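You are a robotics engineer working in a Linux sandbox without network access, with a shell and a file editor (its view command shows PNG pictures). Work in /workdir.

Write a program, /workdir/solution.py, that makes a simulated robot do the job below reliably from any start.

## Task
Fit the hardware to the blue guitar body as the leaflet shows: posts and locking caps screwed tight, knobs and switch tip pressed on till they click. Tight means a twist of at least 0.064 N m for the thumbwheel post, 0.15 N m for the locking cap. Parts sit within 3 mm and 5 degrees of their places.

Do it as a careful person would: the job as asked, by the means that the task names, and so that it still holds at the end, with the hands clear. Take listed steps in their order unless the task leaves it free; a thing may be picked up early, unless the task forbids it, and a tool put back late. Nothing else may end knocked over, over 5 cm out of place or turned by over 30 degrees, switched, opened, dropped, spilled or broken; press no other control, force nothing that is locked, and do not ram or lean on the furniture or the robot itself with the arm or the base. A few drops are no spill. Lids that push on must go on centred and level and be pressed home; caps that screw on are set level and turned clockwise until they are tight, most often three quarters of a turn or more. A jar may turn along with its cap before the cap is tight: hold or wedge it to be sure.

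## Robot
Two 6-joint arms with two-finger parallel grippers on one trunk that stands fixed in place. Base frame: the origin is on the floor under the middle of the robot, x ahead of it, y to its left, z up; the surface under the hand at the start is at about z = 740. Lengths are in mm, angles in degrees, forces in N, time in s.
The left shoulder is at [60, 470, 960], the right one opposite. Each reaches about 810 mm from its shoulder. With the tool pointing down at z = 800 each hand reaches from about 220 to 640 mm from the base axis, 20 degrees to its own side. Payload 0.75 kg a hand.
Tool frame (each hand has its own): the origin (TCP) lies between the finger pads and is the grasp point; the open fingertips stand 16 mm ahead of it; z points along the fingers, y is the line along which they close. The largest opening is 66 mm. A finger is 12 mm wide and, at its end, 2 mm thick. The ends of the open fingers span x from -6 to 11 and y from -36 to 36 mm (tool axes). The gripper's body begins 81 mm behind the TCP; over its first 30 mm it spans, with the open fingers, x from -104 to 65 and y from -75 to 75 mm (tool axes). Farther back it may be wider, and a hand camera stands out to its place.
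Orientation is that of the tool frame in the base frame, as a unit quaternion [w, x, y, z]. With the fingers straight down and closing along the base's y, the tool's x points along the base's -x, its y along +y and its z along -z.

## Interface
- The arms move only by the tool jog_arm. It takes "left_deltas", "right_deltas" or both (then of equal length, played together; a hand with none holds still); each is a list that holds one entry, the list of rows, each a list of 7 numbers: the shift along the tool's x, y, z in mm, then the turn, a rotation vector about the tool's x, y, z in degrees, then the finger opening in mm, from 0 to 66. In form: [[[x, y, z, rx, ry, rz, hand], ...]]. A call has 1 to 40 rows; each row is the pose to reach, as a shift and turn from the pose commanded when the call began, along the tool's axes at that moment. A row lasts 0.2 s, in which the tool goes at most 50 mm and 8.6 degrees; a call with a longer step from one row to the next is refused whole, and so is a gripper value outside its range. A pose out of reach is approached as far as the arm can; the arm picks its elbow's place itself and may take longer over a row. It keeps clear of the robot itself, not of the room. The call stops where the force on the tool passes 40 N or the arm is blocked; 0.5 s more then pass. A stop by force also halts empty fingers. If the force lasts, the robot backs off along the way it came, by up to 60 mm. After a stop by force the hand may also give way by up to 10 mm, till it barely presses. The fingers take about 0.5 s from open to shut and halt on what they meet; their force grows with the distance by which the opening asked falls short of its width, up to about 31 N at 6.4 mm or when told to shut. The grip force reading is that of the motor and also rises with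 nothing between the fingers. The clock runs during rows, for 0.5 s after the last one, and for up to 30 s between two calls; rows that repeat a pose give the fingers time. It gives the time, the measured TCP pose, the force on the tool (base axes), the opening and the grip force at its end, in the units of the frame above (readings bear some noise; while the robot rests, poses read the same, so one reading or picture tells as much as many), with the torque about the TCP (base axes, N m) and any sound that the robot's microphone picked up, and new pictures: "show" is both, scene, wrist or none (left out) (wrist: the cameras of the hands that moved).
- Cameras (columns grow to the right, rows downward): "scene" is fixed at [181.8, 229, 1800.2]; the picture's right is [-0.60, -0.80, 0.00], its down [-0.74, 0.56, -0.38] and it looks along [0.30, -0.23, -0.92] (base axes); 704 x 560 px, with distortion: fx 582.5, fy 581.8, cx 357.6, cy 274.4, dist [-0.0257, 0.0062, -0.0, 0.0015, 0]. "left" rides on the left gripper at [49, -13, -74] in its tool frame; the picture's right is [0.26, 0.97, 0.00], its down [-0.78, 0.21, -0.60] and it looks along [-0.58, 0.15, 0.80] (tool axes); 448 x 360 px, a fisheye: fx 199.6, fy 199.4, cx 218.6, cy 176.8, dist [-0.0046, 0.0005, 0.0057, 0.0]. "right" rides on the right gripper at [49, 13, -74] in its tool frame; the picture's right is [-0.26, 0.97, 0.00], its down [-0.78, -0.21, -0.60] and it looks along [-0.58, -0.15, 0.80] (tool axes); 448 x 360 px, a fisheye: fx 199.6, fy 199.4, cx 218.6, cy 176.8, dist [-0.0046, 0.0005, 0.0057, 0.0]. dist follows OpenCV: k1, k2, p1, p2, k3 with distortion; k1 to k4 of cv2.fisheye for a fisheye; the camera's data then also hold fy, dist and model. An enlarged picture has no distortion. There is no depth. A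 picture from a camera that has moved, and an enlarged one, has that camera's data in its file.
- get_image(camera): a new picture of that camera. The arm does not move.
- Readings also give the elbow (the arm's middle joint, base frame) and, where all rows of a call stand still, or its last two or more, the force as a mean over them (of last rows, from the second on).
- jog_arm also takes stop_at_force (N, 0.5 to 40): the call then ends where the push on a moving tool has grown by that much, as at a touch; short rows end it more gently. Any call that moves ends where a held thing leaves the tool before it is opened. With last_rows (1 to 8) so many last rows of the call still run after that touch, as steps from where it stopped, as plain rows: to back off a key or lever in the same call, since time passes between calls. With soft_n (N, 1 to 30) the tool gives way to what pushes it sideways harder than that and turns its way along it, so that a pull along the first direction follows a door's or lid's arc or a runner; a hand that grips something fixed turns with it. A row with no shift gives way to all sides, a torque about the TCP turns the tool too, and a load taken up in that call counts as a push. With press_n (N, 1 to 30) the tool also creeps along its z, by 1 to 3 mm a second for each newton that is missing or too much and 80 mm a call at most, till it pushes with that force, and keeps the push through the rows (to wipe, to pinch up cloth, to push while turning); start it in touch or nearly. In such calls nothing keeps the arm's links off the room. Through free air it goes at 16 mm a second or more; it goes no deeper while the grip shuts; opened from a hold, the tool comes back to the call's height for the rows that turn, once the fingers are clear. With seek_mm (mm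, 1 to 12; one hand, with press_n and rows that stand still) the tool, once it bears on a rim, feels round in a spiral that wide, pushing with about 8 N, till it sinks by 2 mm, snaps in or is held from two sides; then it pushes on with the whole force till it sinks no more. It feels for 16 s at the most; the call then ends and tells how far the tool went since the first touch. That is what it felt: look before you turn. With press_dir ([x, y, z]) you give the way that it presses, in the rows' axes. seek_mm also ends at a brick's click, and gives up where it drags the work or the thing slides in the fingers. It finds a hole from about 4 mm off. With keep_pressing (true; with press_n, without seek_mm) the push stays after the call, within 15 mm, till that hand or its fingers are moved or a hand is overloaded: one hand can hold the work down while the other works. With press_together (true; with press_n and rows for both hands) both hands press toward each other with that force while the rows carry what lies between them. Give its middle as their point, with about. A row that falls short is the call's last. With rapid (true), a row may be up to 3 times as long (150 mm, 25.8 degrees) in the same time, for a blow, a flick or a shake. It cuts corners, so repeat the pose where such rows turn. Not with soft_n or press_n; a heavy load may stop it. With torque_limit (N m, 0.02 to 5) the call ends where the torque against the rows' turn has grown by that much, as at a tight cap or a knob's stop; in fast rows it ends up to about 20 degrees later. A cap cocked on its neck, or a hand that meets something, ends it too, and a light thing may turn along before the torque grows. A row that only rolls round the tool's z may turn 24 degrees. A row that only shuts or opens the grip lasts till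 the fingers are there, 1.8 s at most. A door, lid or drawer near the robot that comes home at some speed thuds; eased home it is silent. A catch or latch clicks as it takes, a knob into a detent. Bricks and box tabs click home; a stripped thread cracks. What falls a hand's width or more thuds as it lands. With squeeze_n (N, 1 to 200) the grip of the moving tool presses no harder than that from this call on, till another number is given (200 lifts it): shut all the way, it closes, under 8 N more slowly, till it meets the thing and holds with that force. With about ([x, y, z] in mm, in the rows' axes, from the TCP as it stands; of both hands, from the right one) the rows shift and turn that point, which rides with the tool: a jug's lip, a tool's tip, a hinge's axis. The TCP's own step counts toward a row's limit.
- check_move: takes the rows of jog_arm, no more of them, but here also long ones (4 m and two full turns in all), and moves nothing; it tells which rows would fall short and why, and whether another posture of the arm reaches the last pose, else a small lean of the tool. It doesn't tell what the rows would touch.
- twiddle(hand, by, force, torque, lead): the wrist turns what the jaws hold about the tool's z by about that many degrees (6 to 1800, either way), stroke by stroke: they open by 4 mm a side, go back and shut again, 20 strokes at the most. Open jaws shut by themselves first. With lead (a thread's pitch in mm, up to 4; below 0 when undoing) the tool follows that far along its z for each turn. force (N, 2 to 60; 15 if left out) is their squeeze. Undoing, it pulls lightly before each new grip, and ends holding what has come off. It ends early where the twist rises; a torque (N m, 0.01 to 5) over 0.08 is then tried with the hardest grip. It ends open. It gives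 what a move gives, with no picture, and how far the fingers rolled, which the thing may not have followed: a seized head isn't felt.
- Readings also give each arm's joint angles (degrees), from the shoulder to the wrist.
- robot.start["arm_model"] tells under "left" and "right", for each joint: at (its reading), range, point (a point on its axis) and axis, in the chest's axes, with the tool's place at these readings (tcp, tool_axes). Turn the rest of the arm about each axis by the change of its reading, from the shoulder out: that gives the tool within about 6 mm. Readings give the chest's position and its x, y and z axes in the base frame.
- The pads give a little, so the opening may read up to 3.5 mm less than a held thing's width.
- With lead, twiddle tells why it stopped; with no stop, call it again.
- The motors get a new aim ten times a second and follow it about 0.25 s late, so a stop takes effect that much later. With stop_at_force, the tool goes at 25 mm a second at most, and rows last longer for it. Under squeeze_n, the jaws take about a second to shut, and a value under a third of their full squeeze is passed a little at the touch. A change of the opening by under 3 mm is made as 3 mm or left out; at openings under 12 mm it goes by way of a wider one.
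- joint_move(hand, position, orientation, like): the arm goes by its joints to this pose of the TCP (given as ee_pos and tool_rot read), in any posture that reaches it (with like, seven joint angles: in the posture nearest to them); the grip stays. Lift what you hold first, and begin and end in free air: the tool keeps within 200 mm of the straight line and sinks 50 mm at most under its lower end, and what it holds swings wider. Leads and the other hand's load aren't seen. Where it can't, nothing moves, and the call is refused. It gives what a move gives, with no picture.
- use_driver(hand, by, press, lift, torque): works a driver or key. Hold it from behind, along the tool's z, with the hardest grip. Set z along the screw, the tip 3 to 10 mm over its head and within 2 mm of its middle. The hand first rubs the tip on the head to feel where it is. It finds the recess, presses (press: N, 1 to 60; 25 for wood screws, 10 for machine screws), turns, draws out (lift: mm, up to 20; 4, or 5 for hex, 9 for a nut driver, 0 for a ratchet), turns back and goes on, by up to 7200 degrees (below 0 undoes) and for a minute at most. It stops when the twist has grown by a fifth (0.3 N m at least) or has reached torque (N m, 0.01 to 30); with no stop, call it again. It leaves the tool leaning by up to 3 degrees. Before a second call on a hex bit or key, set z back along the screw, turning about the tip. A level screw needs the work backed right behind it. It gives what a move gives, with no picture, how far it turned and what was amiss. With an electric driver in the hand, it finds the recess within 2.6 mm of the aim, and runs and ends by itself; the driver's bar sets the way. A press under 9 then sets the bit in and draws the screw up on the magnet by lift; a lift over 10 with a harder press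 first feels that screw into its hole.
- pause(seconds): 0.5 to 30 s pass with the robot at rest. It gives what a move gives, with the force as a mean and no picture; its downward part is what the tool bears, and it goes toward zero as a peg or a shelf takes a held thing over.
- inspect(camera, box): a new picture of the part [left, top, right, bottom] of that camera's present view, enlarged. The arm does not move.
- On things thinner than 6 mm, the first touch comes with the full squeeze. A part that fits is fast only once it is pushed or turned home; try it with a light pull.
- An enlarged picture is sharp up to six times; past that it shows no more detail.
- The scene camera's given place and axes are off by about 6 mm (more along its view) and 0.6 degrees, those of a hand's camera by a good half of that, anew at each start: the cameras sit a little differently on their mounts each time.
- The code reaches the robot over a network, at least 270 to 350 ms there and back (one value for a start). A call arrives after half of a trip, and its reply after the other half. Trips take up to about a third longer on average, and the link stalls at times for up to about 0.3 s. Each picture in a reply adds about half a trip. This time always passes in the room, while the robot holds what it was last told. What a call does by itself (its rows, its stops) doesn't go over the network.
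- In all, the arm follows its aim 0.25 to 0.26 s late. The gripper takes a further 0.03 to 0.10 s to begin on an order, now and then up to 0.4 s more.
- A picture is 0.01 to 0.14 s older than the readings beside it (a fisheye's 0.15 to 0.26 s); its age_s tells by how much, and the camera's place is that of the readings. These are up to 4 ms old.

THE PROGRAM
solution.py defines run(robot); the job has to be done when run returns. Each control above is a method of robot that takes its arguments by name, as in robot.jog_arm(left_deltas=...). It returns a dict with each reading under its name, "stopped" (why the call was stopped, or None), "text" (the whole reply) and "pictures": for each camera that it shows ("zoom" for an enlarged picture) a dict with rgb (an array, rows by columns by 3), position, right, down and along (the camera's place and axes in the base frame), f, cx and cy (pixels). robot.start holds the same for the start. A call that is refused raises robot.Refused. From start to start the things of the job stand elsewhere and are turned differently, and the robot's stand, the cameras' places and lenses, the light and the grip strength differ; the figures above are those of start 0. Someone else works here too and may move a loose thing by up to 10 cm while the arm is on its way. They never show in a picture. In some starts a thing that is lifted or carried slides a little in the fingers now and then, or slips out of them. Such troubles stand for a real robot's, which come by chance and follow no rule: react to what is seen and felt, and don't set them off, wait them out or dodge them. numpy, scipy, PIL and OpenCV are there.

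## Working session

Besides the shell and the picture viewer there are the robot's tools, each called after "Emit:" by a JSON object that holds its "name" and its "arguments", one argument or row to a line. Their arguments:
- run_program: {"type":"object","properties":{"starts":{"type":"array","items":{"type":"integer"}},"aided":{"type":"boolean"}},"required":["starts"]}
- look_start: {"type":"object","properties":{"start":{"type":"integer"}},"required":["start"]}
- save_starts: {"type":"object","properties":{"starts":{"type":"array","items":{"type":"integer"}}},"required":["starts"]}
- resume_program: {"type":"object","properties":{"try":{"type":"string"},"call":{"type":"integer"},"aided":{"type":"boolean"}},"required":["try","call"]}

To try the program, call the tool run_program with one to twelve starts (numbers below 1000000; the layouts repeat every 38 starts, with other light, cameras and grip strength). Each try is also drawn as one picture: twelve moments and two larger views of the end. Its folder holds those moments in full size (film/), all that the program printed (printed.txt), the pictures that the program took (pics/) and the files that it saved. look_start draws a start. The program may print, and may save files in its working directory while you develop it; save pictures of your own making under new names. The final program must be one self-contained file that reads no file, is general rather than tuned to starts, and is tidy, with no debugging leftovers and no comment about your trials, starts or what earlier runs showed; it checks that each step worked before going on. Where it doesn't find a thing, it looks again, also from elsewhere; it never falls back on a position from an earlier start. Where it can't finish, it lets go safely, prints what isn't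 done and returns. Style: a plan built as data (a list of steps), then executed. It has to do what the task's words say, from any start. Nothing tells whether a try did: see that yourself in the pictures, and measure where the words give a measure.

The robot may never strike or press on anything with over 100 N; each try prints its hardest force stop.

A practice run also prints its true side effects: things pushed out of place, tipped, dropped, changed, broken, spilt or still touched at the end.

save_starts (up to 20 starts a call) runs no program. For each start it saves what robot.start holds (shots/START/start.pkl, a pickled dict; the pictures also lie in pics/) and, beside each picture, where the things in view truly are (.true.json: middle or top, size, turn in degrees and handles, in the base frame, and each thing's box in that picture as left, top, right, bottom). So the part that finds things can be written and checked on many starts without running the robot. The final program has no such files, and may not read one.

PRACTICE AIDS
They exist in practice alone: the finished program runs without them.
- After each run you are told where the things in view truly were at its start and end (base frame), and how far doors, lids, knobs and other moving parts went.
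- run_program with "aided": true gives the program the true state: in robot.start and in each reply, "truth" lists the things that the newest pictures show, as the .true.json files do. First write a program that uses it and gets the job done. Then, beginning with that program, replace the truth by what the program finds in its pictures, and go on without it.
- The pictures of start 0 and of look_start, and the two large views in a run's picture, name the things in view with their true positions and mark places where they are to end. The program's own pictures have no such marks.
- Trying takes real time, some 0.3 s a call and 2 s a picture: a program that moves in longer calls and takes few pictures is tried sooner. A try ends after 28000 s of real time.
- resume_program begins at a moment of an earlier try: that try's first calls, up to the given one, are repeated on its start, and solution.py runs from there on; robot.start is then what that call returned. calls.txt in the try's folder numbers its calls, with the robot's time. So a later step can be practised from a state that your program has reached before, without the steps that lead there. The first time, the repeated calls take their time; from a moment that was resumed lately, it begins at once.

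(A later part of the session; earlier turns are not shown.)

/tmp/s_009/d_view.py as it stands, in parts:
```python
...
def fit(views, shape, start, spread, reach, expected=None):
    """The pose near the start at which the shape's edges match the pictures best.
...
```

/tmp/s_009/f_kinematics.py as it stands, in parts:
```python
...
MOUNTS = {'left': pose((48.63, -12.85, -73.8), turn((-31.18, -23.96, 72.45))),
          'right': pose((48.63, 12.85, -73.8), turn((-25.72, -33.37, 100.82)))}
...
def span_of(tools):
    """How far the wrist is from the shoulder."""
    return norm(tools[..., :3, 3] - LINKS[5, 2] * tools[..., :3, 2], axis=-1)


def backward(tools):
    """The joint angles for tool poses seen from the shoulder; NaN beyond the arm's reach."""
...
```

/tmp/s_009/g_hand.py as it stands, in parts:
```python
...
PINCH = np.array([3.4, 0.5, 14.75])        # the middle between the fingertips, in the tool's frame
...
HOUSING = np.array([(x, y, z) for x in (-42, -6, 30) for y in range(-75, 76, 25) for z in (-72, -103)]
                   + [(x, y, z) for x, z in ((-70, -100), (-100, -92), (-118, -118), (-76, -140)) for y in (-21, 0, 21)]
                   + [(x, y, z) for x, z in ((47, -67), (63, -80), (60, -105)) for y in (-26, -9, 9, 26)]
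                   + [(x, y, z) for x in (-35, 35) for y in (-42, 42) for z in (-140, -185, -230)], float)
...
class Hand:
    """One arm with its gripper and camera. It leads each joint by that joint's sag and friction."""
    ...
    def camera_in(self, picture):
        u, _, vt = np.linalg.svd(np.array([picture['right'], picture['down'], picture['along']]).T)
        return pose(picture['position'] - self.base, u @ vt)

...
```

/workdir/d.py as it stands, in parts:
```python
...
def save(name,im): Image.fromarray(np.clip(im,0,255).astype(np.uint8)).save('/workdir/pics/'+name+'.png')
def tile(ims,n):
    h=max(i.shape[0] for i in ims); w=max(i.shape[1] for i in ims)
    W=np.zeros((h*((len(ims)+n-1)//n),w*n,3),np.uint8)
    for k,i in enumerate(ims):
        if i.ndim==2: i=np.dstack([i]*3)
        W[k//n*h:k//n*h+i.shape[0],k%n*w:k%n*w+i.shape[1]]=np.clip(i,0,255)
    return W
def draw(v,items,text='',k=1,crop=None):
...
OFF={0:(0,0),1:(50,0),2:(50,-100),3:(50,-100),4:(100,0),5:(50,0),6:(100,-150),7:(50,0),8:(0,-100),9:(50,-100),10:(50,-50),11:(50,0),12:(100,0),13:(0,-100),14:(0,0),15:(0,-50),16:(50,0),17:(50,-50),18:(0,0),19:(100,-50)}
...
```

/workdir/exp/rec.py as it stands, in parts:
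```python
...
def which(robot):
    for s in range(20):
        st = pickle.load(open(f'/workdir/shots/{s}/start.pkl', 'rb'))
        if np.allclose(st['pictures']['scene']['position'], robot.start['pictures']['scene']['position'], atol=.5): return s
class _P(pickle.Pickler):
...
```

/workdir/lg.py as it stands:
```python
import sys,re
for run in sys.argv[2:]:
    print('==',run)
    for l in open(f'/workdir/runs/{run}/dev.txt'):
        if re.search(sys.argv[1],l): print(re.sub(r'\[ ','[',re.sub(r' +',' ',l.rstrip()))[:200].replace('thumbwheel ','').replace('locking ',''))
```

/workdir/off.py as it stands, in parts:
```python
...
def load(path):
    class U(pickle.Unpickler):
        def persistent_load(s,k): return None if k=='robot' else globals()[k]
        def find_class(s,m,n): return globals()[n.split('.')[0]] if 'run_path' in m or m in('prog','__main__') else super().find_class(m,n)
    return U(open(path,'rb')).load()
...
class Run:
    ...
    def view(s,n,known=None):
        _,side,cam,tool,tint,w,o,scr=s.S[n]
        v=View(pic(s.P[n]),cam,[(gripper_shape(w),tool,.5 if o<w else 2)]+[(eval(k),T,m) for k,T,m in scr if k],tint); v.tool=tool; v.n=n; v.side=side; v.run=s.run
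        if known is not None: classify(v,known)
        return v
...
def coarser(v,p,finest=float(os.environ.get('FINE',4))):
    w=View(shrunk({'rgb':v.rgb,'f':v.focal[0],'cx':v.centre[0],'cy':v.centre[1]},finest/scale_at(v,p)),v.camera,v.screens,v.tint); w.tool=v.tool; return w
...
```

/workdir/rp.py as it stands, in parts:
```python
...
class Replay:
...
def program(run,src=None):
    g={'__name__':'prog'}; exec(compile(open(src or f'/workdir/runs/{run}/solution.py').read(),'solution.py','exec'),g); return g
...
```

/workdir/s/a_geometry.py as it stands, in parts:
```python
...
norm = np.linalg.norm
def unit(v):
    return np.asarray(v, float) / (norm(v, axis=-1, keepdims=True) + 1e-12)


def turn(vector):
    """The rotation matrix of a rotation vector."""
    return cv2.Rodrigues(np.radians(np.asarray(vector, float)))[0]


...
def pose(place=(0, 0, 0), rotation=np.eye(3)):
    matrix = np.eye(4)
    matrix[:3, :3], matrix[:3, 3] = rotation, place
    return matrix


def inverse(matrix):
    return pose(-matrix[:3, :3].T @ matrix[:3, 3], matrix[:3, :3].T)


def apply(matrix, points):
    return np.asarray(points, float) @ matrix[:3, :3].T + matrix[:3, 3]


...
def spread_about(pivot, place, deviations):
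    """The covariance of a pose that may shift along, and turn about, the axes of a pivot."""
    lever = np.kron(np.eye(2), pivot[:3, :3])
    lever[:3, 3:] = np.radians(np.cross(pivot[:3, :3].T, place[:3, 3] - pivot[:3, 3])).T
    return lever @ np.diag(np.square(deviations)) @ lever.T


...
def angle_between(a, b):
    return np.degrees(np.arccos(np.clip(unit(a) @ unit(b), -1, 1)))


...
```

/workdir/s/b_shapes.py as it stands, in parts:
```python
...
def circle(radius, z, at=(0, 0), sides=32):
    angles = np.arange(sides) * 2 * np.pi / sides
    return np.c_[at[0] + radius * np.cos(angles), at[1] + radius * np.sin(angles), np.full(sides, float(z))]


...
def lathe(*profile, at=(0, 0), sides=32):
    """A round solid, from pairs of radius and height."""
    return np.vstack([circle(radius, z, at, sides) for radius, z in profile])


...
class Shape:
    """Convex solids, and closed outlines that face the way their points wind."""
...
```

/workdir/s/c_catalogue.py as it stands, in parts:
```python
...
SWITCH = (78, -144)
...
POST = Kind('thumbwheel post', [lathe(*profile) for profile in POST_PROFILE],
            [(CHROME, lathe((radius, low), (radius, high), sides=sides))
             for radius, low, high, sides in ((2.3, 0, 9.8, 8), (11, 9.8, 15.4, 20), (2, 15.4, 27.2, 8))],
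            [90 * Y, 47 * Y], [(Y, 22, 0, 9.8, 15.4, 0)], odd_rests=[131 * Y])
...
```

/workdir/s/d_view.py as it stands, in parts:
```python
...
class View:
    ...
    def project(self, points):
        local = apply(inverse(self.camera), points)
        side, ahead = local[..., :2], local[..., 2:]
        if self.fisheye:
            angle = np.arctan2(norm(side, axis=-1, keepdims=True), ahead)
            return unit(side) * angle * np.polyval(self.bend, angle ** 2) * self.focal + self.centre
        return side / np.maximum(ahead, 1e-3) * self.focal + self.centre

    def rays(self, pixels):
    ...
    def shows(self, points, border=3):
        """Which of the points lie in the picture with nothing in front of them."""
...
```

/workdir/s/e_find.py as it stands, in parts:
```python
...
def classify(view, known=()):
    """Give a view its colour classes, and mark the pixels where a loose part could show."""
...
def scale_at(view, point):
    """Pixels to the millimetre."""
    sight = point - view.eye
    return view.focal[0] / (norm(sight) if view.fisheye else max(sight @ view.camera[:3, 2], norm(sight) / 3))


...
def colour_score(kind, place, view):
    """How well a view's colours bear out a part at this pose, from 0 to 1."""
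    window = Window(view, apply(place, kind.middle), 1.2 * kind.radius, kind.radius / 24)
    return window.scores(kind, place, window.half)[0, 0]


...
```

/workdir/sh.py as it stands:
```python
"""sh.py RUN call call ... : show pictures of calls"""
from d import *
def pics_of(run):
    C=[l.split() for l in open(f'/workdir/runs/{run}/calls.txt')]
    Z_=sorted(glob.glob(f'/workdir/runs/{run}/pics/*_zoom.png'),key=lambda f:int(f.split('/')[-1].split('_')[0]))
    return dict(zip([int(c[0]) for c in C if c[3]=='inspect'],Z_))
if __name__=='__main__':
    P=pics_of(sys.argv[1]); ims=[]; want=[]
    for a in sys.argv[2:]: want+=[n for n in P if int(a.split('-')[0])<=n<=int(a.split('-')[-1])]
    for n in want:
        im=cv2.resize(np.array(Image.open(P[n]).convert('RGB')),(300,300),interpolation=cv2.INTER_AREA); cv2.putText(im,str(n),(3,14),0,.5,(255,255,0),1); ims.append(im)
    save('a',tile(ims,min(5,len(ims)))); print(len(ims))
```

View /workdir/pics/a.png

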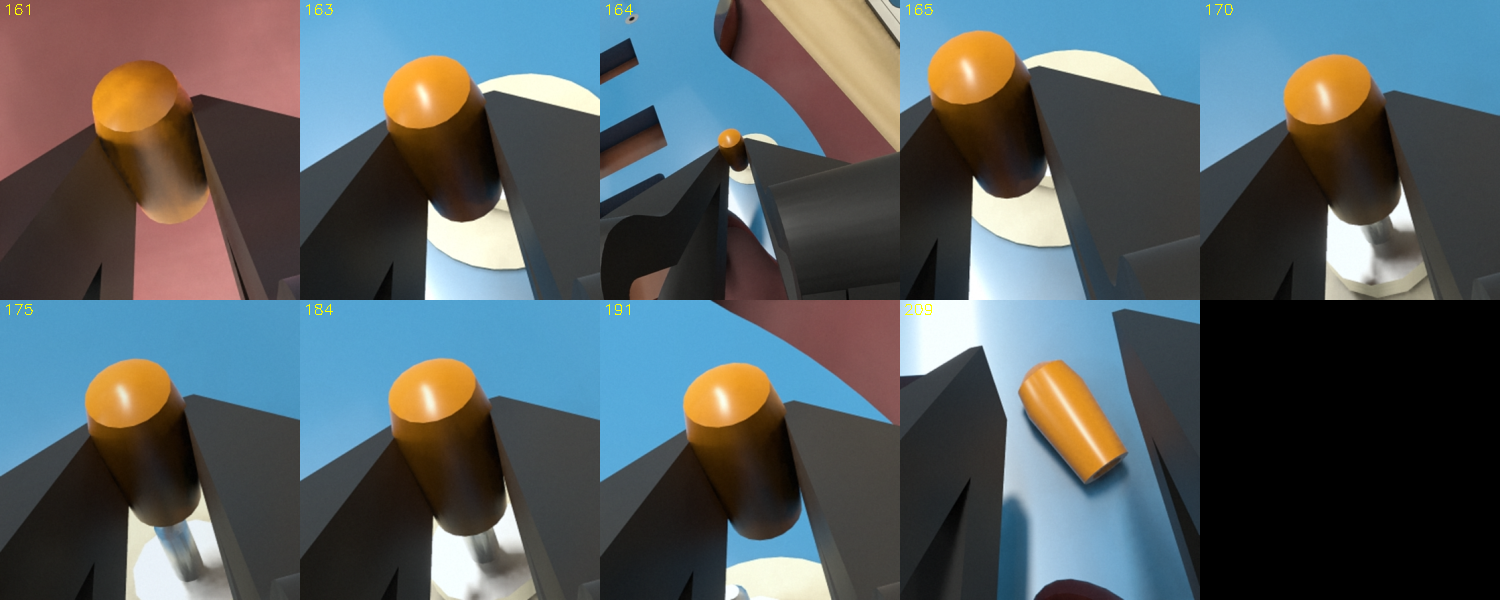

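View /workdir/runs/009_start2/film.png

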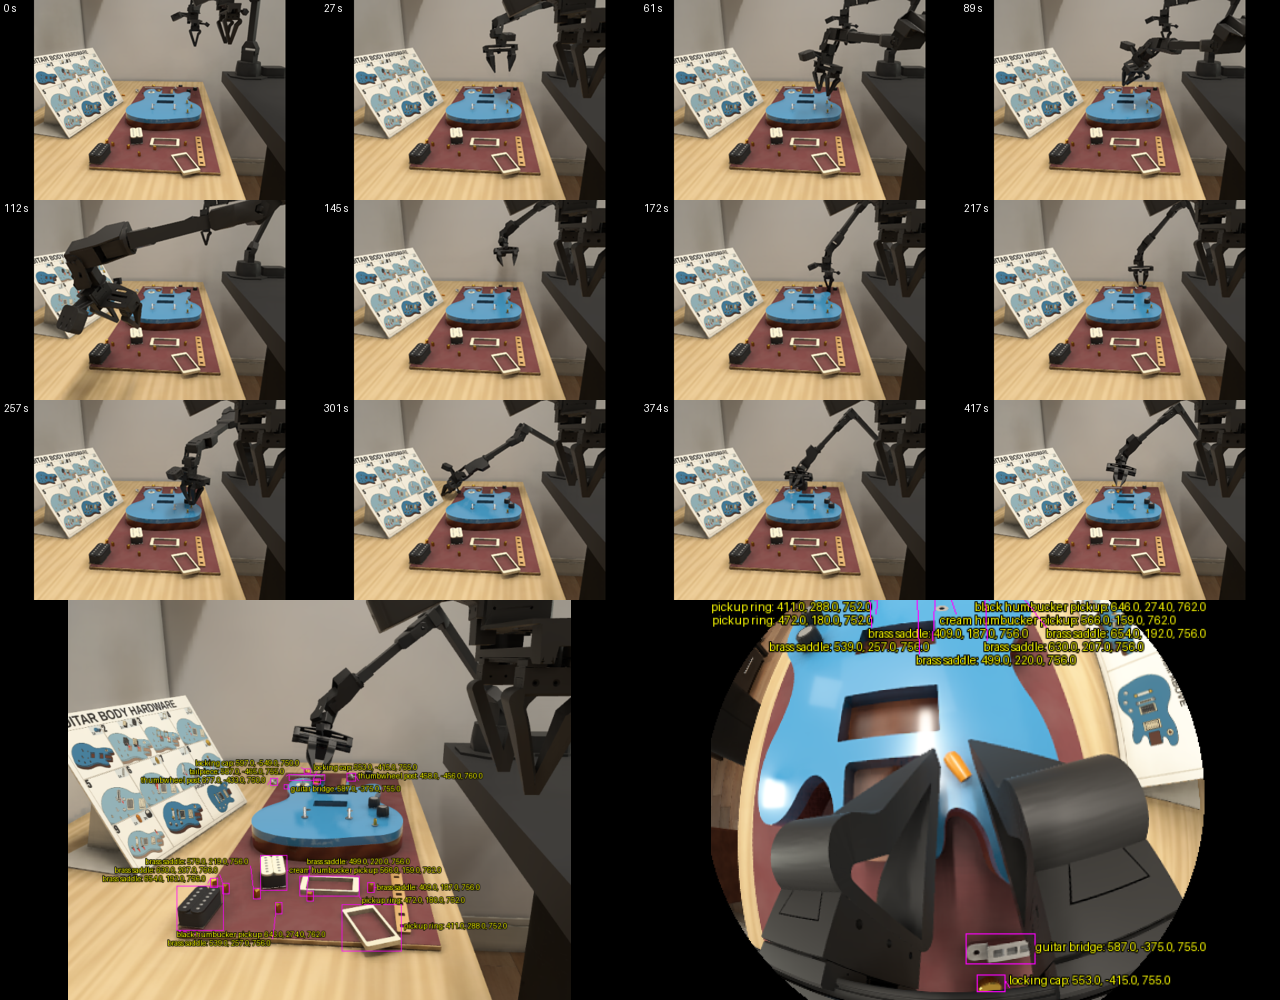

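```bash
cd /workdir && cat d.py && cat > k1.py <<'E'
from off import *
out=[]
P=np.array([*SWITCH,10.])
for run in sorted(glob.glob('runs/009_*')):
    R=Run(run[5:])
    for n in R.S:
        if n not in R.P: continue
        _,side,cam,tool,tint,w,o,scr=R.S[n]
        j=json.load(open(R.P[n][:-3]+'json'))
        l=apply(inverse(cam),P)
        if l[2]<30: continue
        px=l[:2]/l[2]*j['f']+[j['cx'],j['cy']]
        if (px>30).all() and (px<418).all(): out.append((j['f']/l[2],angle_between(cam[:3,3]-P,Z),run[5:],n))
out.sort(reverse=True)
for o in out[:30]: print(np.round(o[:2],1),o[2:])
E
python3 k1.py
```

```text
import sys,pickle,json,os,glob,time
from PIL import Image
for _f in sorted(glob.glob('/workdir/s/*.py')): exec(compile(open(_f).read(),_f,'exec'))
np.set_printoptions(precision=2,suppress=True,linewidth=200)
def save(name,im): Image.fromarray(np.clip(im,0,255).astype(np.uint8)).save('/workdir/pics/'+name+'.png')
def tile(ims,n):
    h=max(i.shape[0] for i in ims); w=max(i.shape[1] for i in ims)
    W=np.zeros((h*((len(ims)+n-1)//n),w*n,3),np.uint8)
    for k,i in enumerate(ims):
        if i.ndim==2: i=np.dstack([i]*3)
        W[k//n*h:k//n*h+i.shape[0],k%n*w:k%n*w+i.shape[1]]=np.clip(i,0,255)
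    return W
def draw(v,items,text='',k=1,crop=None):
    im=cv2.resize(v.rgb,None,fx=k,fy=k,interpolation=cv2.INTER_CUBIC).copy()
    for i,(sh,T) in enumerate(items):
        e=v.edges_of(sh,T)
        for u in e.pixels: 
            a=np.round((u+.5)*k-.5).astype(int); im[a[1],a[0]]=[(0,255,0),(255,0,255),(0,255,255),(255,255,0)][i%4]
    if crop is not None:
        c,r=crop; c=np.clip((np.array(c)*k).astype(int),r,np.array(im.shape[1::-1])-r); im=im[c[1]-r:c[1]+r,c[0]-r:c[0]+r].copy()
    cv2.putText(im,text,(3,14),0,.45,(0,0,0),3); cv2.putText(im,text,(3,14),0,.45,(255,255,255),1); return im
def ortho(v,z,x0,x1,y0,y1,s):
    A,B=np.meshgrid(np.arange(x1,x0,-s),np.arange(y1,y0,-s),indexing='ij')
    return cv2.remap(v.rgb,v.project(np.stack([A,B,np.full_like(A,z,float)],-1)).astype(np.float32),None,cv2.INTER_LINEAR)
OFF={0:(0,0),1:(50,0),2:(50,-100),3:(50,-100),4:(100,0),5:(50,0),6:(100,-150),7:(50,0),8:(0,-100),9:(50,-100),10:(50,-50),11:(50,0),12:(100,0),13:(0,-100),14:(0,0),15:(0,-50),16:(50,0),17:(50,-50),18:(0,0),19:(100,-50)}
from scipy.spatial import cKDTree
def tune(build,p0,sd,groups,reaches=(8,6,4,3,3,3),quiet=False):
    """groups: list of dict(views=[(view,key)], pose, cov, exp); build(p,key)->Shape"""
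    p=np.array(p0,float); n=len(p); sd=np.broadcast_to(sd,n)
    for reach in reaches:
        keys={k for g in groups for v,k in g['views']}
        S={k:build(p,k) for k in keys}; SP={k:[build(p+.02*np.eye(n)[j],k) for j in range(n)] for k in keys}
        H=np.diag(1/sd**2); b=(p0-p)/sd**2; subs=[]; sc=[]
        for g in groups:
            T=g['pose']; Js=[];ws=[];rs=[]
            for v,k in g['views']:
                e=v.edges_of(S[k],T)
                if not len(e.points): continue
                off,st=v.edges_near(e,reach); sg=reach/3.2; m=st*np.exp(-.5*(off/sg)**2); w=m.sum(1)/(m.sum(1)+.15)*e.weights/sg**2; r=(m*off).sum(1)/(m.sum(1)+1e-9)
                sc.append(np.average(m.max(1),weights=e.weights))
                J=np.zeros((len(r),n))
                for j in range(n):
                    e2=v.edges_of(SP[k][j],T); dd,i=cKDTree(np.c_[e2.points,abs(e2.normals)*3]).query(np.c_[e.points,abs(e.normals)*3])
                    J[:,j]=np.clip(((e2.pixels[i]-e.pixels)*e.normals).sum(1)/.02,-60,60)*(dd<3)*(abs((e2.normals[i]*e.normals).sum(1))>.98)
                    J[abs(J[:,j])>4*norm(e.slopes,axis=1),j]=0
                Js.append(np.c_[J,e.slopes,np.radians(np.cross(e.points-T[:3,3],e.slopes)),e.outward]); ws.append(w); rs.append(r)
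            J=np.vstack(Js); w=np.concatenate(ws)/4; r=np.concatenate(rs)
            A=J.T@(J*w[:,None]); c=J.T@(w*r); P=np.eye(7)/.25**2; cov=np.array(g['cov'],float); P[:6,:6]=np.linalg.inv(np.diag(cov**2) if cov.ndim==1 else cov)
            A[n:,n:]+=P; c[n:]+=P@np.r_[change_to(g['exp'],T),0]
            H+=A[:n,:n]-A[:n,n:]@np.linalg.solve(A[n:,n:],A[n:,:n]); b+=c[:n]-A[:n,n:]@np.linalg.solve(A[n:,n:],c[n:]); subs.append((A,c))
        x=np.linalg.solve(H,b); p+=x
        for g,(A,c) in zip(groups,subs):
            y=np.linalg.solve(A[n:,n:],c[n:]-A[n:,:n]@x); g['pose']=moved(g['pose'],y[:6]); g['bloom']=y[6]
    if not quiet: print('p',p,'\n  sd',np.sqrt(np.diag(np.linalg.inv(H))),'score',np.mean(sc).round(2))
    return p
[13.3 36.3] ('009_start2', 184)
[13.2 32.9] ('009_start2', 170)
[12.9 35.7] ('009_start2', 175)
[11.  35.5] ('009_start2', 165)
[11.  35.5] ('009_start2', 163)
[ 4.7 42.7] ('009_start10', 257)
[ 4.1 55.2] ('009_start10', 223)
[ 3.8 39.8] ('009_start4', 100)
[ 3.2 60.7] ('009_start6', 85)
[ 2.8 35.5] ('009_start2', 164)
[ 2.4 50.9] ('009_start11', 112)
[ 1.7 41.2] ('009_start16', 335)
[ 1.6 27.8] ('009_start16', 282)
[ 1.4 40.2] ('009_start10', 287)
[ 1.4 39.8] ('009_start4', 99)
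[ 1.4 23.6] ('009_start0', 305)
[ 1.4 13.2] ('009_start10', 336)
[ 1.3 19. ] ('009_start4', 150)
[ 1.1 43.2] ('009_start0', 348)
[ 1.1 56.4] ('009_start10', 259)
[ 1.  81.3] ('009_start0', 280)
[ 0.9 55.3] ('009_start10', 220)
[ 0.9 53.6] ('009_start1', 71)
[ 0.8 77.4] ('009_start10', 279)
[ 0.7 78.8] ('009_start10', 277)
[ 0.7 77.5] ('009_start0', 277)
[ 0.7 78.5] ('009_start16', 329)
```

```bash
cd /workdir && cat > k2.py <<'E'
from off import *
ims=[]
L2=Shape([lathe((16,0),(16,.8)),lathe((1.7,4),(1.7,15)),lathe((1.7,4),(1.7,19))])
for run,n in [('009_start10',257),('009_start10',223),('009_start4',100),('009_start6',85),('009_start11',112),('009_start2',175)]:
    v=Run(run).view(n); P=np.array([*SWITCH,0.]); s=scale_at(v,P)
    T=fit([v],Shape([lathe((16,0),(16,.8))]),pose(P),[2,2,.1,.1,.1,.1],3*s).pose; print(T[:3,3])
    k=max(1,12/s)
    v.screens=[]
    im=draw(v,[(Shape([],[circle(1.7,z) for z in (5,10,15,20)]+[circle(16,.8)],.5),T)],run+' %d'%n,k,(v.project(P+8*Z),220)); ims.append(im)
save('a',tile(ims,3))
E
python3 k2.py
```

```text
[  79.26 -143.98    0.2 ]
[  77.09 -141.1     0.01]
[  76.89 -143.16    0.04]
[  80.29 -138.85    0.09]
[  81.28 -148.36    0.01]
[  77.22 -145.02   -0.  ]
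```

View /workdir/pics/a.png

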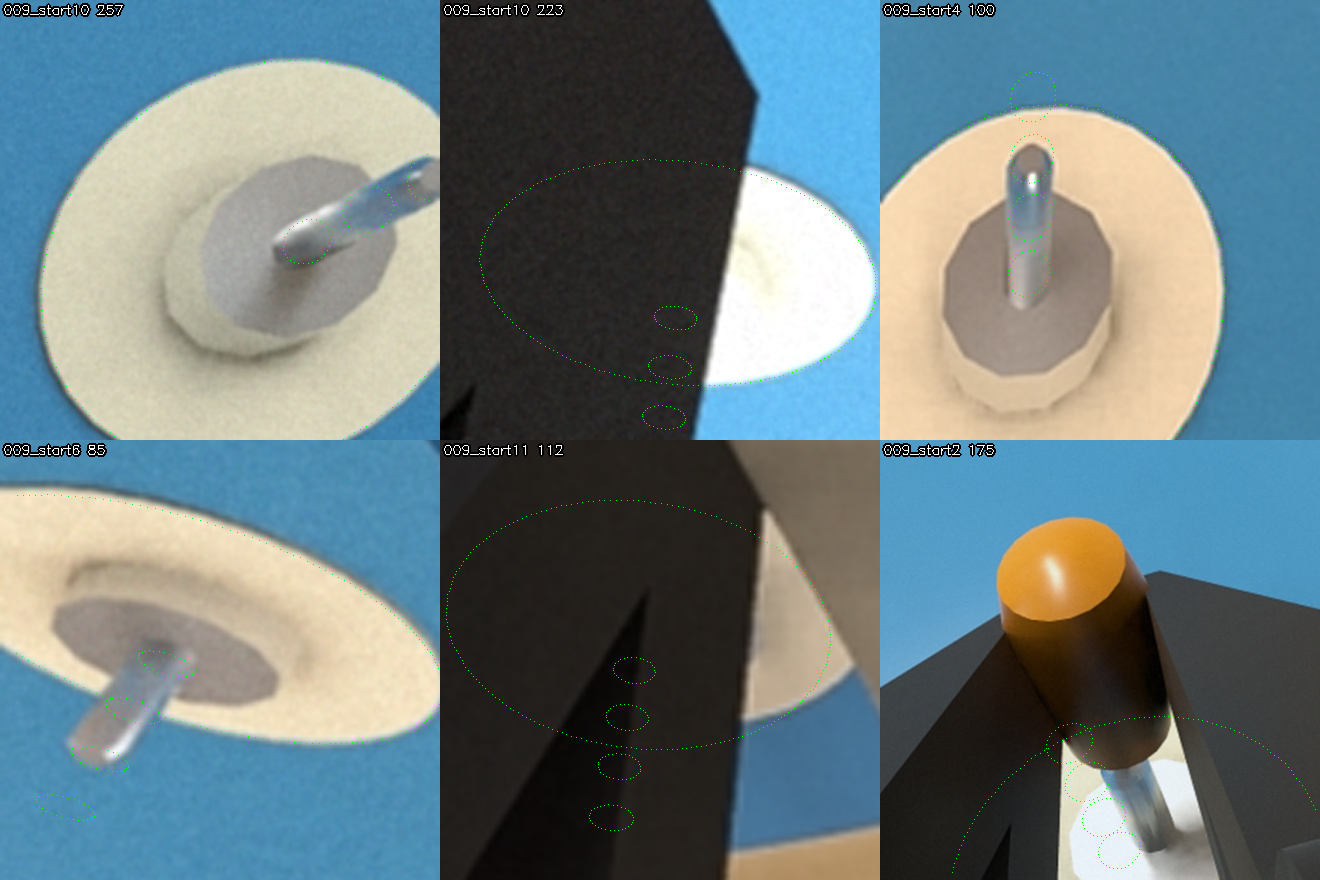

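```bash
cd /workdir && cat > k3.py <<'E'
from off import *
R=Run('009_start7')
for n in (152,154,156,159,160):
    _,side,cam,tool,tint,w,o,scr=R.S[n]
    print(n,side,'tips',apply(tool,PINCH),'z axis',tool[:3,2],'x',tool[:3,0],'w',w,o, 'lowest housing',apply(tool,HOUSING)[apply(tool,HOUSING)[:,2].argmin()])
E
python3 k3.py; grep -n "calibrated\|leaflet" runs/009_start7/dev.txt | cut -c1-250; ls runs/009_start7/film; python3 sh.py 009_start7 152-163
```

```text
152 right tips [  61.94 -442.74  -16.99] z axis [-0.08  0.68 -0.73] x [ 0.09 -0.72 -0.69] w 36.0 36.0 lowest housing [  49.68 -553.36   11.18]
154 right tips [  -9.31 -508.42   91.36] z axis [ 0.53  0.31 -0.79] x [-0.68 -0.39 -0.62] w 66.1 66.0 lowest housing [ -69.31 -573.83  128.87]
156 right tips [  -9.29 -508.55   91.47] z axis [ 0.53  0.31 -0.79] x [-0.68 -0.39 -0.62] w 66.1 66.0 lowest housing [ -69.31 -573.94  129.  ]
159 right tips [  31.7  -503.42   74.22] z axis [ 0.4   0.55 -0.74] x [-0.51 -0.53 -0.67] w 66.1 66.0 lowest housing [ -16.81 -603.97  101.93]
160 right tips [  31.7  -503.42   74.22] z axis [ 0.4   0.55 -0.74] x [-0.51 -0.53 -0.67] w 66.1 66.0 lowest housing [ -16.8  -603.97  101.94]
1:[12 42] calibrated right 7 [ -5.09 -63.54  -1.79   0.48   0.12  -0.19  -1.42  -0.62  -0.41  -0.     0.    -0.04  -0.11  -0.04   0.    -0.94   4.49   2.74  -0.03  -0.    -0.44] tint -0.41
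2:[23 89] calibrated left 8 [  2.29 -62.03  -3.91   0.89  -0.01  -0.58  -3.02   2.16  -1.88   0.    -0.    -0.02  -0.15  -0.44   0.    -6.41   6.3    5.31   0.07   0.17  -0.15] tint -0.51
3:[23 89] leaflet [252.  69.] -2.0 0.79
00_0s.png
01_27s.png
02_56s.png
03_87s.png
04_107s.png
05_133s.png
06_169s.png
07_200s.png
08_236s.png
09_278s.png
10_348s.png
11_394s.png
8
```

View /workdir/pics/a.png

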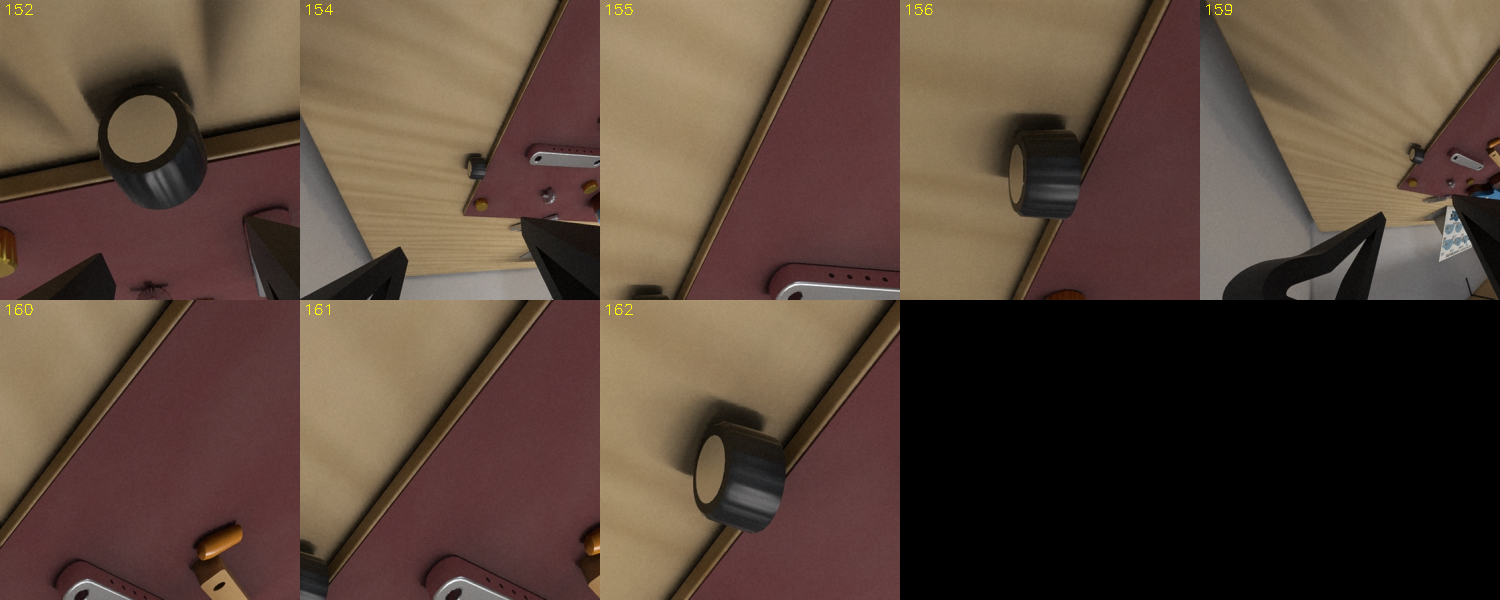

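```bash
cd /workdir && cat > k3.py <<'E'
from off import *
R=Run('009_start7')
h=Hand.__new__(Hand)
for n in (152,154,156,159,160):
    j=json.load(open(R.P[n][:-3]+'json')); h.base=np.array([60,-470,960])
    T=h.camera_in(j)@inverse(MOUNTS['right']); print(n,backward(T),span_of(T))
E
python3 k3.py; grep -c STOPPED runs/009_*/dev.txt; ls runs/009_start7/pics | wc -l; cat runs/009_start7/calls.txt | sed -n 150,160p
```

```text
152 [ -13.95   52.3    69.94   42.17   79.94 -125.73] 528.0559594314287
154 [-19.97   7.98 121.85  54.42  36.61 -89.35] 344.82902064870433
156 [-19.98   7.96 121.85  54.41  36.6  -89.35] 344.8275523110625
159 [ -22.7    23.35  104.3    55.06   55.25 -103.3 ] 416.7912280550846
160 [ -22.7    23.35  104.3    55.05   55.25 -103.3 ] 416.78904445025216
runs/009_start0/dev.txt:0
runs/009_start1/dev.txt:0
runs/009_start10/dev.txt:0
runs/009_start11/dev.txt:0
runs/009_start12/dev.txt:0
runs/009_start16/dev.txt:0
runs/009_start18/dev.txt:0
runs/009_start2/dev.txt:3
runs/009_start4/dev.txt:0
runs/009_start5/dev.txt:0
runs/009_start6/dev.txt:0
runs/009_start7/dev.txt:1
206
150 308.5 s inspect
151 313.0 s jog_arm
152 313.4 s inspect
153 317.6 s jog_arm
154 317.9 s inspect
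155 318.8 s inspect
156 320.1 s inspect
157 322.4 s jog_arm
158 323.5 s joint_move
159 323.8 s inspect
160 324.6 s inspect
```

```bash
cd /workdir && cat > k4.py <<'E'
from d import *
ims=[]
for s in range(20):
    st=pickle.load(open(f'shots/{s}/start.pkl','rb')); p=st['pictures']['scene']; im=p['rgb']
    # leaflet = big bright bluish-white region beyond the mat
    ox,oy=OFF[s]; 
    def proj(P):
        l=(np.array(P,float)-p['position'])@np.array([p['right'],p['down'],p['along']]).T
        return l[...,:2]/l[...,2:]*p['f']+[p['cx'],p['cy']]
    A,B=np.meshgrid(np.linspace(1,-0.1,250),np.linspace(330,-330,460),indexing='ij')
    P=np.stack([441.5+ox+250+145*A,-6+oy+B+30,740+260*A],-1)
    o=cv2.remap(im,proj(P).astype(np.float32),None,cv2.INTER_CUBIC); cv2.putText(o,str(s),(3,14),0,.5,(255,0,0),2); ims.append(o)
save('a',tile(ims,4))
E
python3 k4.py
```

```text
(no output)
```

View /workdir/pics/a.png

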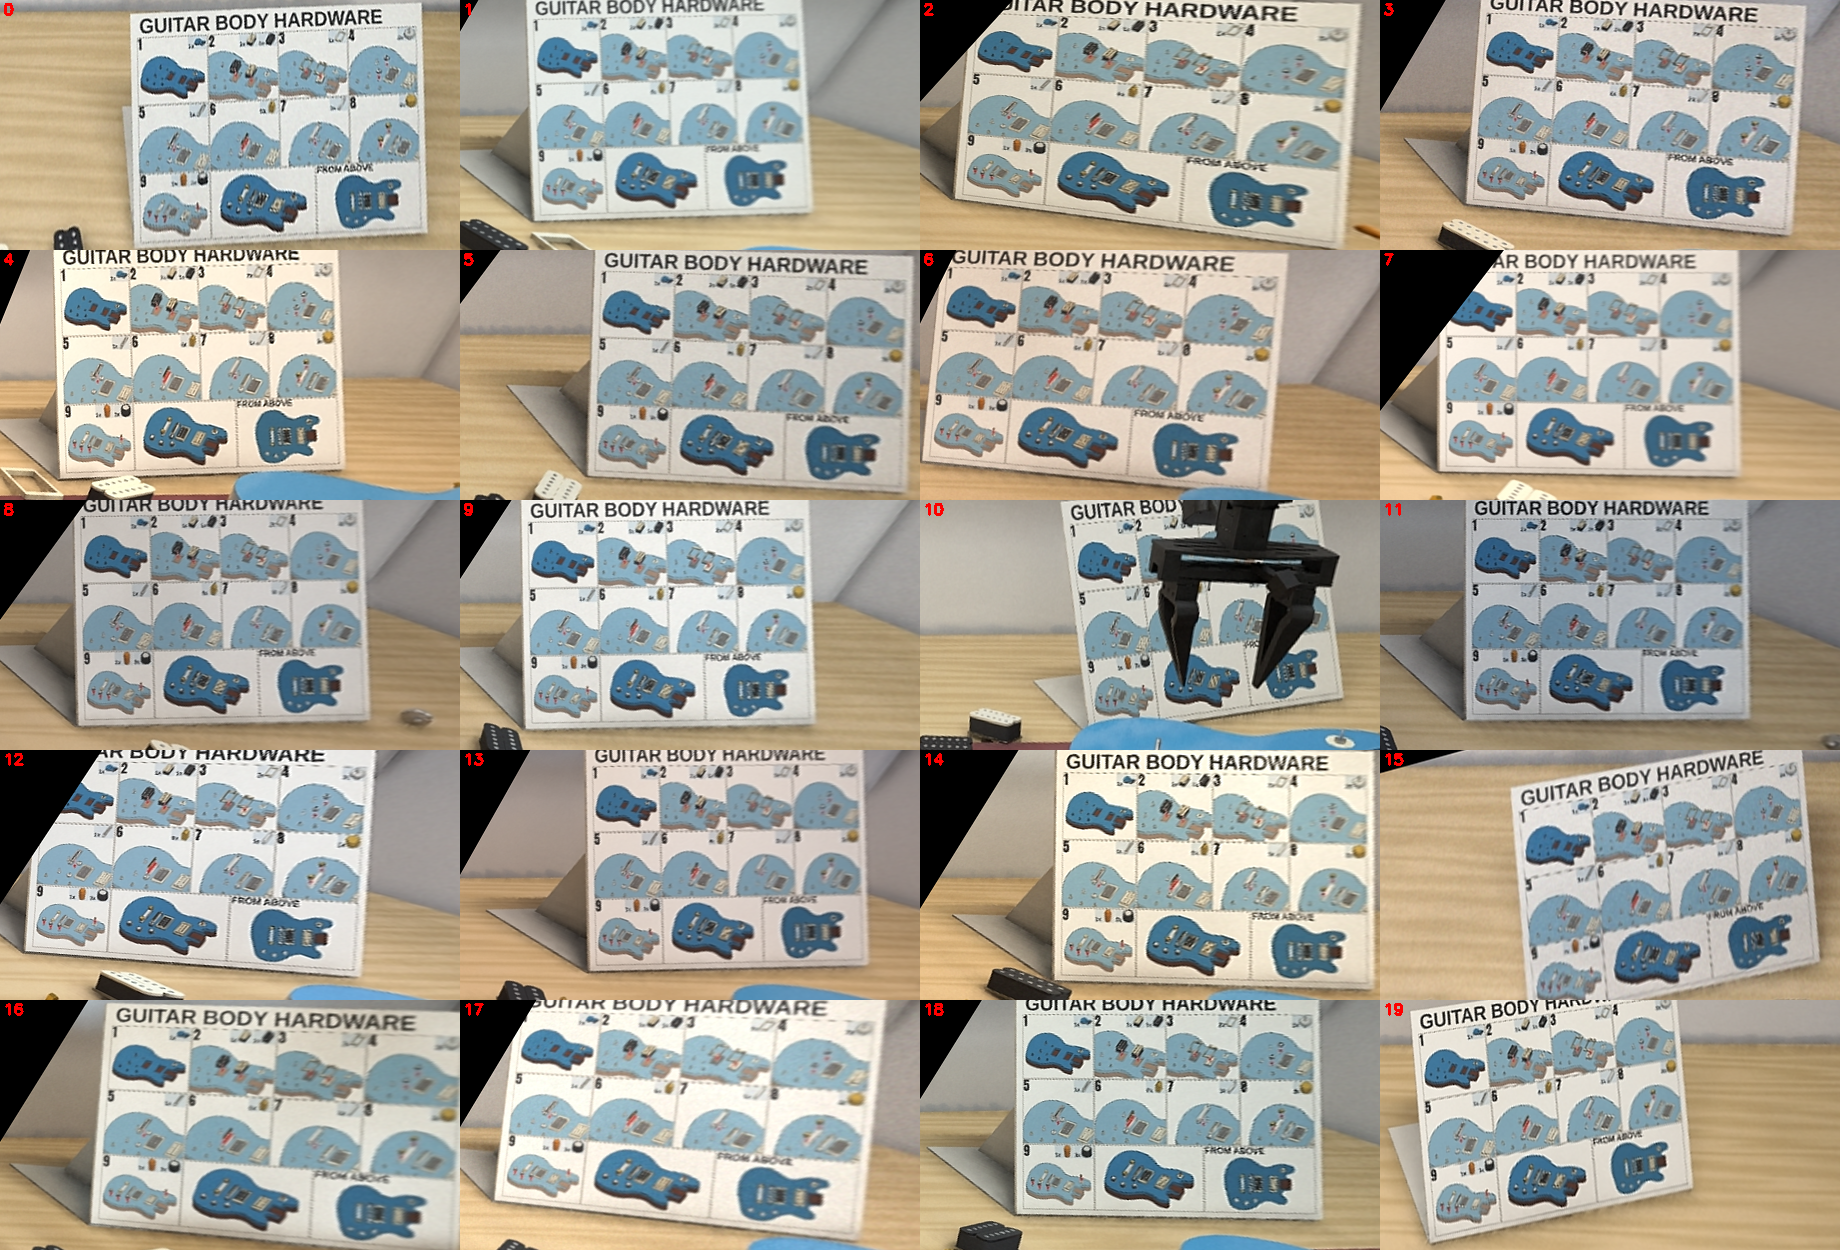

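```bash
cd /workdir && python3 lg.py 'push|SOUND|inserted|STEP' 009_start7 009_start2 | cut -c1-150 | head -50; cat > k5.py <<'E'
from off import *
for run in sorted(glob.glob('runs/009_*')):
    R=Run(run[5:])
    for n,who,name,start,a,r in R.F:
        if who=='measure' and name.split('.')[0] in('POST','CAP','KNOB','TIP'):
            k=eval(name.split('.')[0]); v=coarser(R.view(n),start[:3,3]); res=[]
            mid=Z*(k.grips[0][3]+k.grips[0][4])/2 if k is POST else k.middle
            for T in (r[0],r[0]@pose(mid,turn(Y*180))@pose(-mid)):
                f=fit([v],k.shape,T,spread_about(v.tool@pose(PINCH),T,[1.5,.2,1.5,2,4,2]),2.5*scale_at(v,T[:3,3]))
                classify(v); v.free[:]=0
                pix=np.mgrid[:v.size[1],:v.size[0]][::-1].reshape(2,-1).T
                v.free[:]=v.shows(v.eye+v.rays(pix)*norm(T[:3,3]-v.eye),-5).reshape(v.free.shape)
                res.append((f.score,colour_score(k,f.pose,v),f.seen,(f.pose-T)[:3,3]@unit(T[:3,3]-v.eye)))
            print(run[9:],n,name[:4],'tilt %.0f'%angle_between(r[0][:3,2],Z),'view %.0f'%angle_between(r[0][:3,2],v.eye-r[0][:3,3]),np.array(res).ravel())
E
python3 k5.py
```

```text
== 009_start7
[59 154] STEP knob at -92, 18
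[103 227] inserted [0.38 0.27 0.25 0.93 -0.78 0.79] z 4.5
[104 229] push [-0. -0. -8.] [-91.6 18.13 4.29] F [4.44, 7.35, 8.2] lag [-0.16 0.35 0.75 -0.24 0.61 -0.05]
[105 231] push [-0. -0. -12.] [-91.79 18. 4.03] F [4.73, 8.08, 11.56] lag [-0.21 0.88 1.03 -0.24 1.03 0.03]
[106 233] push [-0. -0. -16.] [-91.78 17.81 3.96] F [9.41, 14.41, 14.0] lag [-0.17 1.49 1.19 -0.3 1.59 0. ]
[107 235] push [-0. -0. -20.] [-91.83 17.55 3.71] F [9.43, 15.08, 18.04] lag [-0.25 1.92 1.66 -0.03 1.78 -0.02]
[108 236] SOUND heard: snap
[108 236] push [-0. -0. -24.] [-92.83 15.8 0.6 ] F [11.07, 15.99, 17.68] lag [-0.12 2.26 1.83 -0.29 2.05 0.36]
[112 243] STEP knob at -108, 72
[133 280] inserted [0.91 1.1 -0.37 -0.32 0.23 -0.11] z 3.8
[134 282] push [-0. -0. -8.] [-107.91 71.83 3.6 ] F [1.08, 1.9, 10.92] lag [-0.07 0.81 0.3 -0.13 0.97 0.06]
[135 283] push [-0. -0. -12.] [-107.98 71.7 3.51] F [4.72, 8.42, 15.59] lag [-0.12 1.29 0.78 -0.02 1.41 -0.05]
[136 285] push [-0. -0. -16.] [-108.7 70.55 2.26] F [5.91, 9.66, 17.91] lag [-0.08 1.73 1.21 -0.1 1.5 0.3 ]
[137 287] SOUND heard: snap
[137 287] push [-0. -0. -20.] [-109.22 69.74 0.53] F [7.98, 13.71, 15.88] lag [-0.1 2.27 1.41 -0.06 2.25 0.19]
[141 293] STEP knob at -92, 128
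== 009_start2
[61 161] STEP knob at -92, 18
[80 197] inserted [0.51 -0.15 -0.92 0.53 -0.43 -0.01] z 3.3
[81 198] push [-0. -0. -8.] [-91.52 18.04 3.28] F [1.2, 1.72, 12.86] lag [-0.03 0.5 0.42 -0.09 0.11 0.01]
[82 200] SOUND heard: snap
[82 200] push [-0. -0. -12.] [-91.52 17.8 2.35] F [1.41, 1.74, 16.39] lag [-0.07 0.83 0.74 -0.02 0.07 -0.24]
[86 205] STEP knob at -108, 72
[130 280] inserted [-0.21 -0.29 0.15 0.3 -0.27 -0.11] z 3.8
[131 282] push [-0. -0. -8.] [-108.52 71.71 3.42] F [2.69, 2.84, 13.16] lag [0.05 0.65 0.15 0.18 0.41 0.01]
[132 284] SOUND heard: snap
[132 284] push [-0. -0. -12.] [-108.3 71.62 2.31] F [1.8, 2.0, 15.19] lag [0.05 0.89 0.76 0.24 0.22 0.05]
[136 289] STEP switch tip at 78, -144
[197 400] inserted [-4.86 3.41 -0.08 -0.59 0.99 0.7 ] z 7.8
[198 402] push [-0. -0. -8.] [61.22 -144.1 -12.35] F [-0.77, 0.72, 12.22] lag [-0.04 0.72 0.13 -1.03 -0.56 -0.24]
[199 404] push [-0. -0. -12.] [60.83 -144.71 -11.96] F [7.62, 4.56, 32.54] lag [-0.13 2.29 1.83 -4.62 -1.75 -0.76]
[201 406] push [-0. -0. -16.] [61.12 -143.97 -11.99] F None lag [0.15 -0.79 -0.33 0.33 0.07 -0.16]
[203 409] push [-0. -0. -20.] [58.1 -143.37 -11.07] F None lag [0.16 -0.74 -0.31 0.25 0.05 -0.07]
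[205 411] push [-0. -0. -24.] [56.14 -143.58 -11.77] F None lag [0.15 -0.77 -0.35 -0.01 0.15 0.3 ]
start0 68 POST tilt 91 view 35 [  0.41   0.79 120.19   1.24   0.38   0.74 123.86  -0.66]
start0 86 POST tilt 50 view 10 [  0.66   0.73 113.79  -0.43   0.63   0.66 120.74  -1.14]
start0 88 POST tilt 2 view 8 [  0.5    0.36 107.85   5.09   0.42   0.31 117.15  -0.92]
start10 75 POST tilt 91 view 41 [  0.39   0.77 109.84   1.13   0.36   0.66 114.56  -0.5 ]
start10 89 POST tilt 48 view 11 [  0.63   0.73 110.26   1.35   0.62   0.65 117.78   0.3 ]
start10 91 POST tilt 1 view 11 [  0.58   0.5  112.36   1.38   0.55   0.41 120.27  -0.1 ]
start10 232 POST tilt 50 view 32 [  0.49   0.82 114.58   1.46   0.55  -0.21 118.76   0.64]
start16 69 POST tilt 90 view 32 [  0.42   0.64 123.75  -1.04   0.42   0.51 129.67  -1.67]
start16 87 POST tilt 49 view 10 [  0.69   0.59 114.83  -1.02   0.64   0.52 121.66  -1.8 ]
start16 89 POST tilt 0 view 11 [  0.5    0.5  112.93  -0.86   0.46   0.43 123.97  -2.28]
start18 116 CAP. tilt 1 view 11 [  0.69   0.68 123.41   0.62   0.46   0.71  81.21   1.94]
start18 118 CAP. tilt 3 view 8 [  0.77   0.19 118.46   0.33   0.54   0.28  81.31   3.67]
start18 299 CAP. tilt 1 view 8 [  0.79   0.74 120.75  -0.06   0.53   0.71  90.51   4.92]
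start18 301 CAP. tilt 2 view 7 [  0.84  -0.01 117.81   0.09   0.51  -0.    80.17   0.99]
start2 69 KNOB tilt 1 view 24 [  0.74   0.65 230.85  -0.18   0.49   0.39 123.25   4.76]
start2 71 KNOB tilt 0 view 24 [  0.66   0.26 230.21  -0.26   0.45   0.22 122.02   4.79]
start2 96 KNOB tilt 1 view 25 [  0.66   0.67 228.19  -0.2    0.45   0.46 122.25   5.18]
start2 98 KNOB tilt 1 view 24 [  0.68   0.31 232.49  -0.21   0.46   0.33 122.72   4.99]
start2 147 TIP. tilt 86 view 156 [ 0.68  0.35 48.48  0.37  0.82  0.24 32.63 -0.25]
start2 161 TIP. tilt 87 view 33 [ 0.84  0.34 37.51 -0.28  0.53  0.37 54.63  0.26]
start2 163 TIP. tilt 0 view 33 [ 0.95  0.06 37.38 -0.01  0.6   0.09 54.87  0.44]
start5 110 CAP. tilt 2 view 7 [  0.83   0.52 103.93   0.11   0.42   0.51  68.86   3.19]
start5 127 CAP. tilt 1 view 38 [  0.65   0.68 108.45   0.21   0.49   0.69  90.27   0.99]
start5 129 CAP. tilt 0 view 38 [  0.73   0.12 110.     0.22   0.55   0.14  90.87   1.2 ]
start5 234 CAP. tilt 2 view 10 [  0.78   0.49 112.43   0.25   0.4    0.37  74.01   4.12]
start5 237 CAP. tilt 2 view 11 [  0.78  -0.02 114.34   0.11   0.53   0.13  74.31   4.63]
start6 66 POST tilt 92 view 49 [  0.49   0.76 111.94   2.93   0.45   0.66 117.12  -1.11]
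start7 70 KNOB tilt 1 view 41 [  0.69   0.72 169.8    0.12   0.46   0.35 115.82   1.5 ]
start7 72 KNOB tilt 0 view 41 [  0.53   0.46 145.69   0.38   0.37   0.32  95.45   0.49]
start7 121 KNOB tilt 1 view 49 [  0.51   0.72 143.35  -0.87   0.46   0.65 129.67  -1.3 ]
start7 123 KNOB tilt 1 view 48 [  0.52   0.5  142.25  -0.94   0.45   0.48 111.22  -0.95]
```

```bash
cd /workdir && ls runs/008_start0 runs/008_start14 && cat > k6.py <<'E'
from rp import *
import numpy as np
D=[]
for run in ('008_start0','008_start14'):
    g=program(run); R=Replay(run,0,None); os.makedirs('/tmp/rp',exist_ok=True); os.chdir('/tmp/rp'); g['checkpoint']=lambda *a:None; g['say']=lambda *a:None
    def after(r,b,h,*a,**k):
        if r:
            J=g['jacobian'](h.joints); F=np.array(h.reply[h.side+'_ft_force']); T=np.array(h.reply[h.side+'_ft_torque'])
            tau=-(np.degrees(J[:3].T@F)/1000+J[3:].T@T); D.append((h.side=='left',*h.joints,*(h.aim-h.joints),*tau))
    g['wrap'](g['Hand'],'send',after)
    try: g['run'](R)
    except End: pass
    os.chdir('/workdir')
D=np.array(D); np.save('lag.npy',D); print(D.shape)
for j in range(6):
    x,y=np.diff(D[:,7+j]),np.diff(D[:,13+j]); ok=(np.diff(D[:,0])==0)
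    x,y=x[ok],y[ok]; print(j,'K %.1f  inverse %.1f'%(np.degrees(x@y/(x@x)),np.degrees(y@y/(x@y))),'r %.2f'%np.corrcoef(x,y)[0,1],'sd lag %.2f'%x.std())
E
timeout 550 python3 k6.py 2>&1 | tail -12
```

```text
runs/008_start0:
calls.txt
dev.txt
film
film.png
pics
printed.txt
solution.py
state_115_1.pkl
state_60_0.pkl
state_92_2.pkl

runs/008_start14:
calls.txt
dev.txt
film
film.png
pics
printed.txt
solution.py
state_67_16.pkl
state_98_19.pkl
Traceback (most recent call last):
  File "/workdir/k6.py", line 5, in <module>
    g=program(run); R=Replay(run,0,None); os.makedirs('/tmp/rp',exist_ok=True); os.chdir('/tmp/rp'); g['checkpoint']=lambda *a:None; g['say']=lambda *a:None
                      ~~~~~~^^^^^^^^^^^^
  File "/workdir/rp.py", line 21, in __init__
    L=calls(run); s.F=files(run,L); s.L={c[0]:c for c in L}; s.i=first; s.last=last or max(s.L); s.start=s.filled(s.L[first])
  File "/workdir/rp.py", line 6, in calls
    f=open(f'/workdir/runs/{run}/log.pkl','rb'); L=[]
FileNotFoundError: [Errno 2] No such file or directory: '/workdir/runs/008_start0/log.pkl'
```

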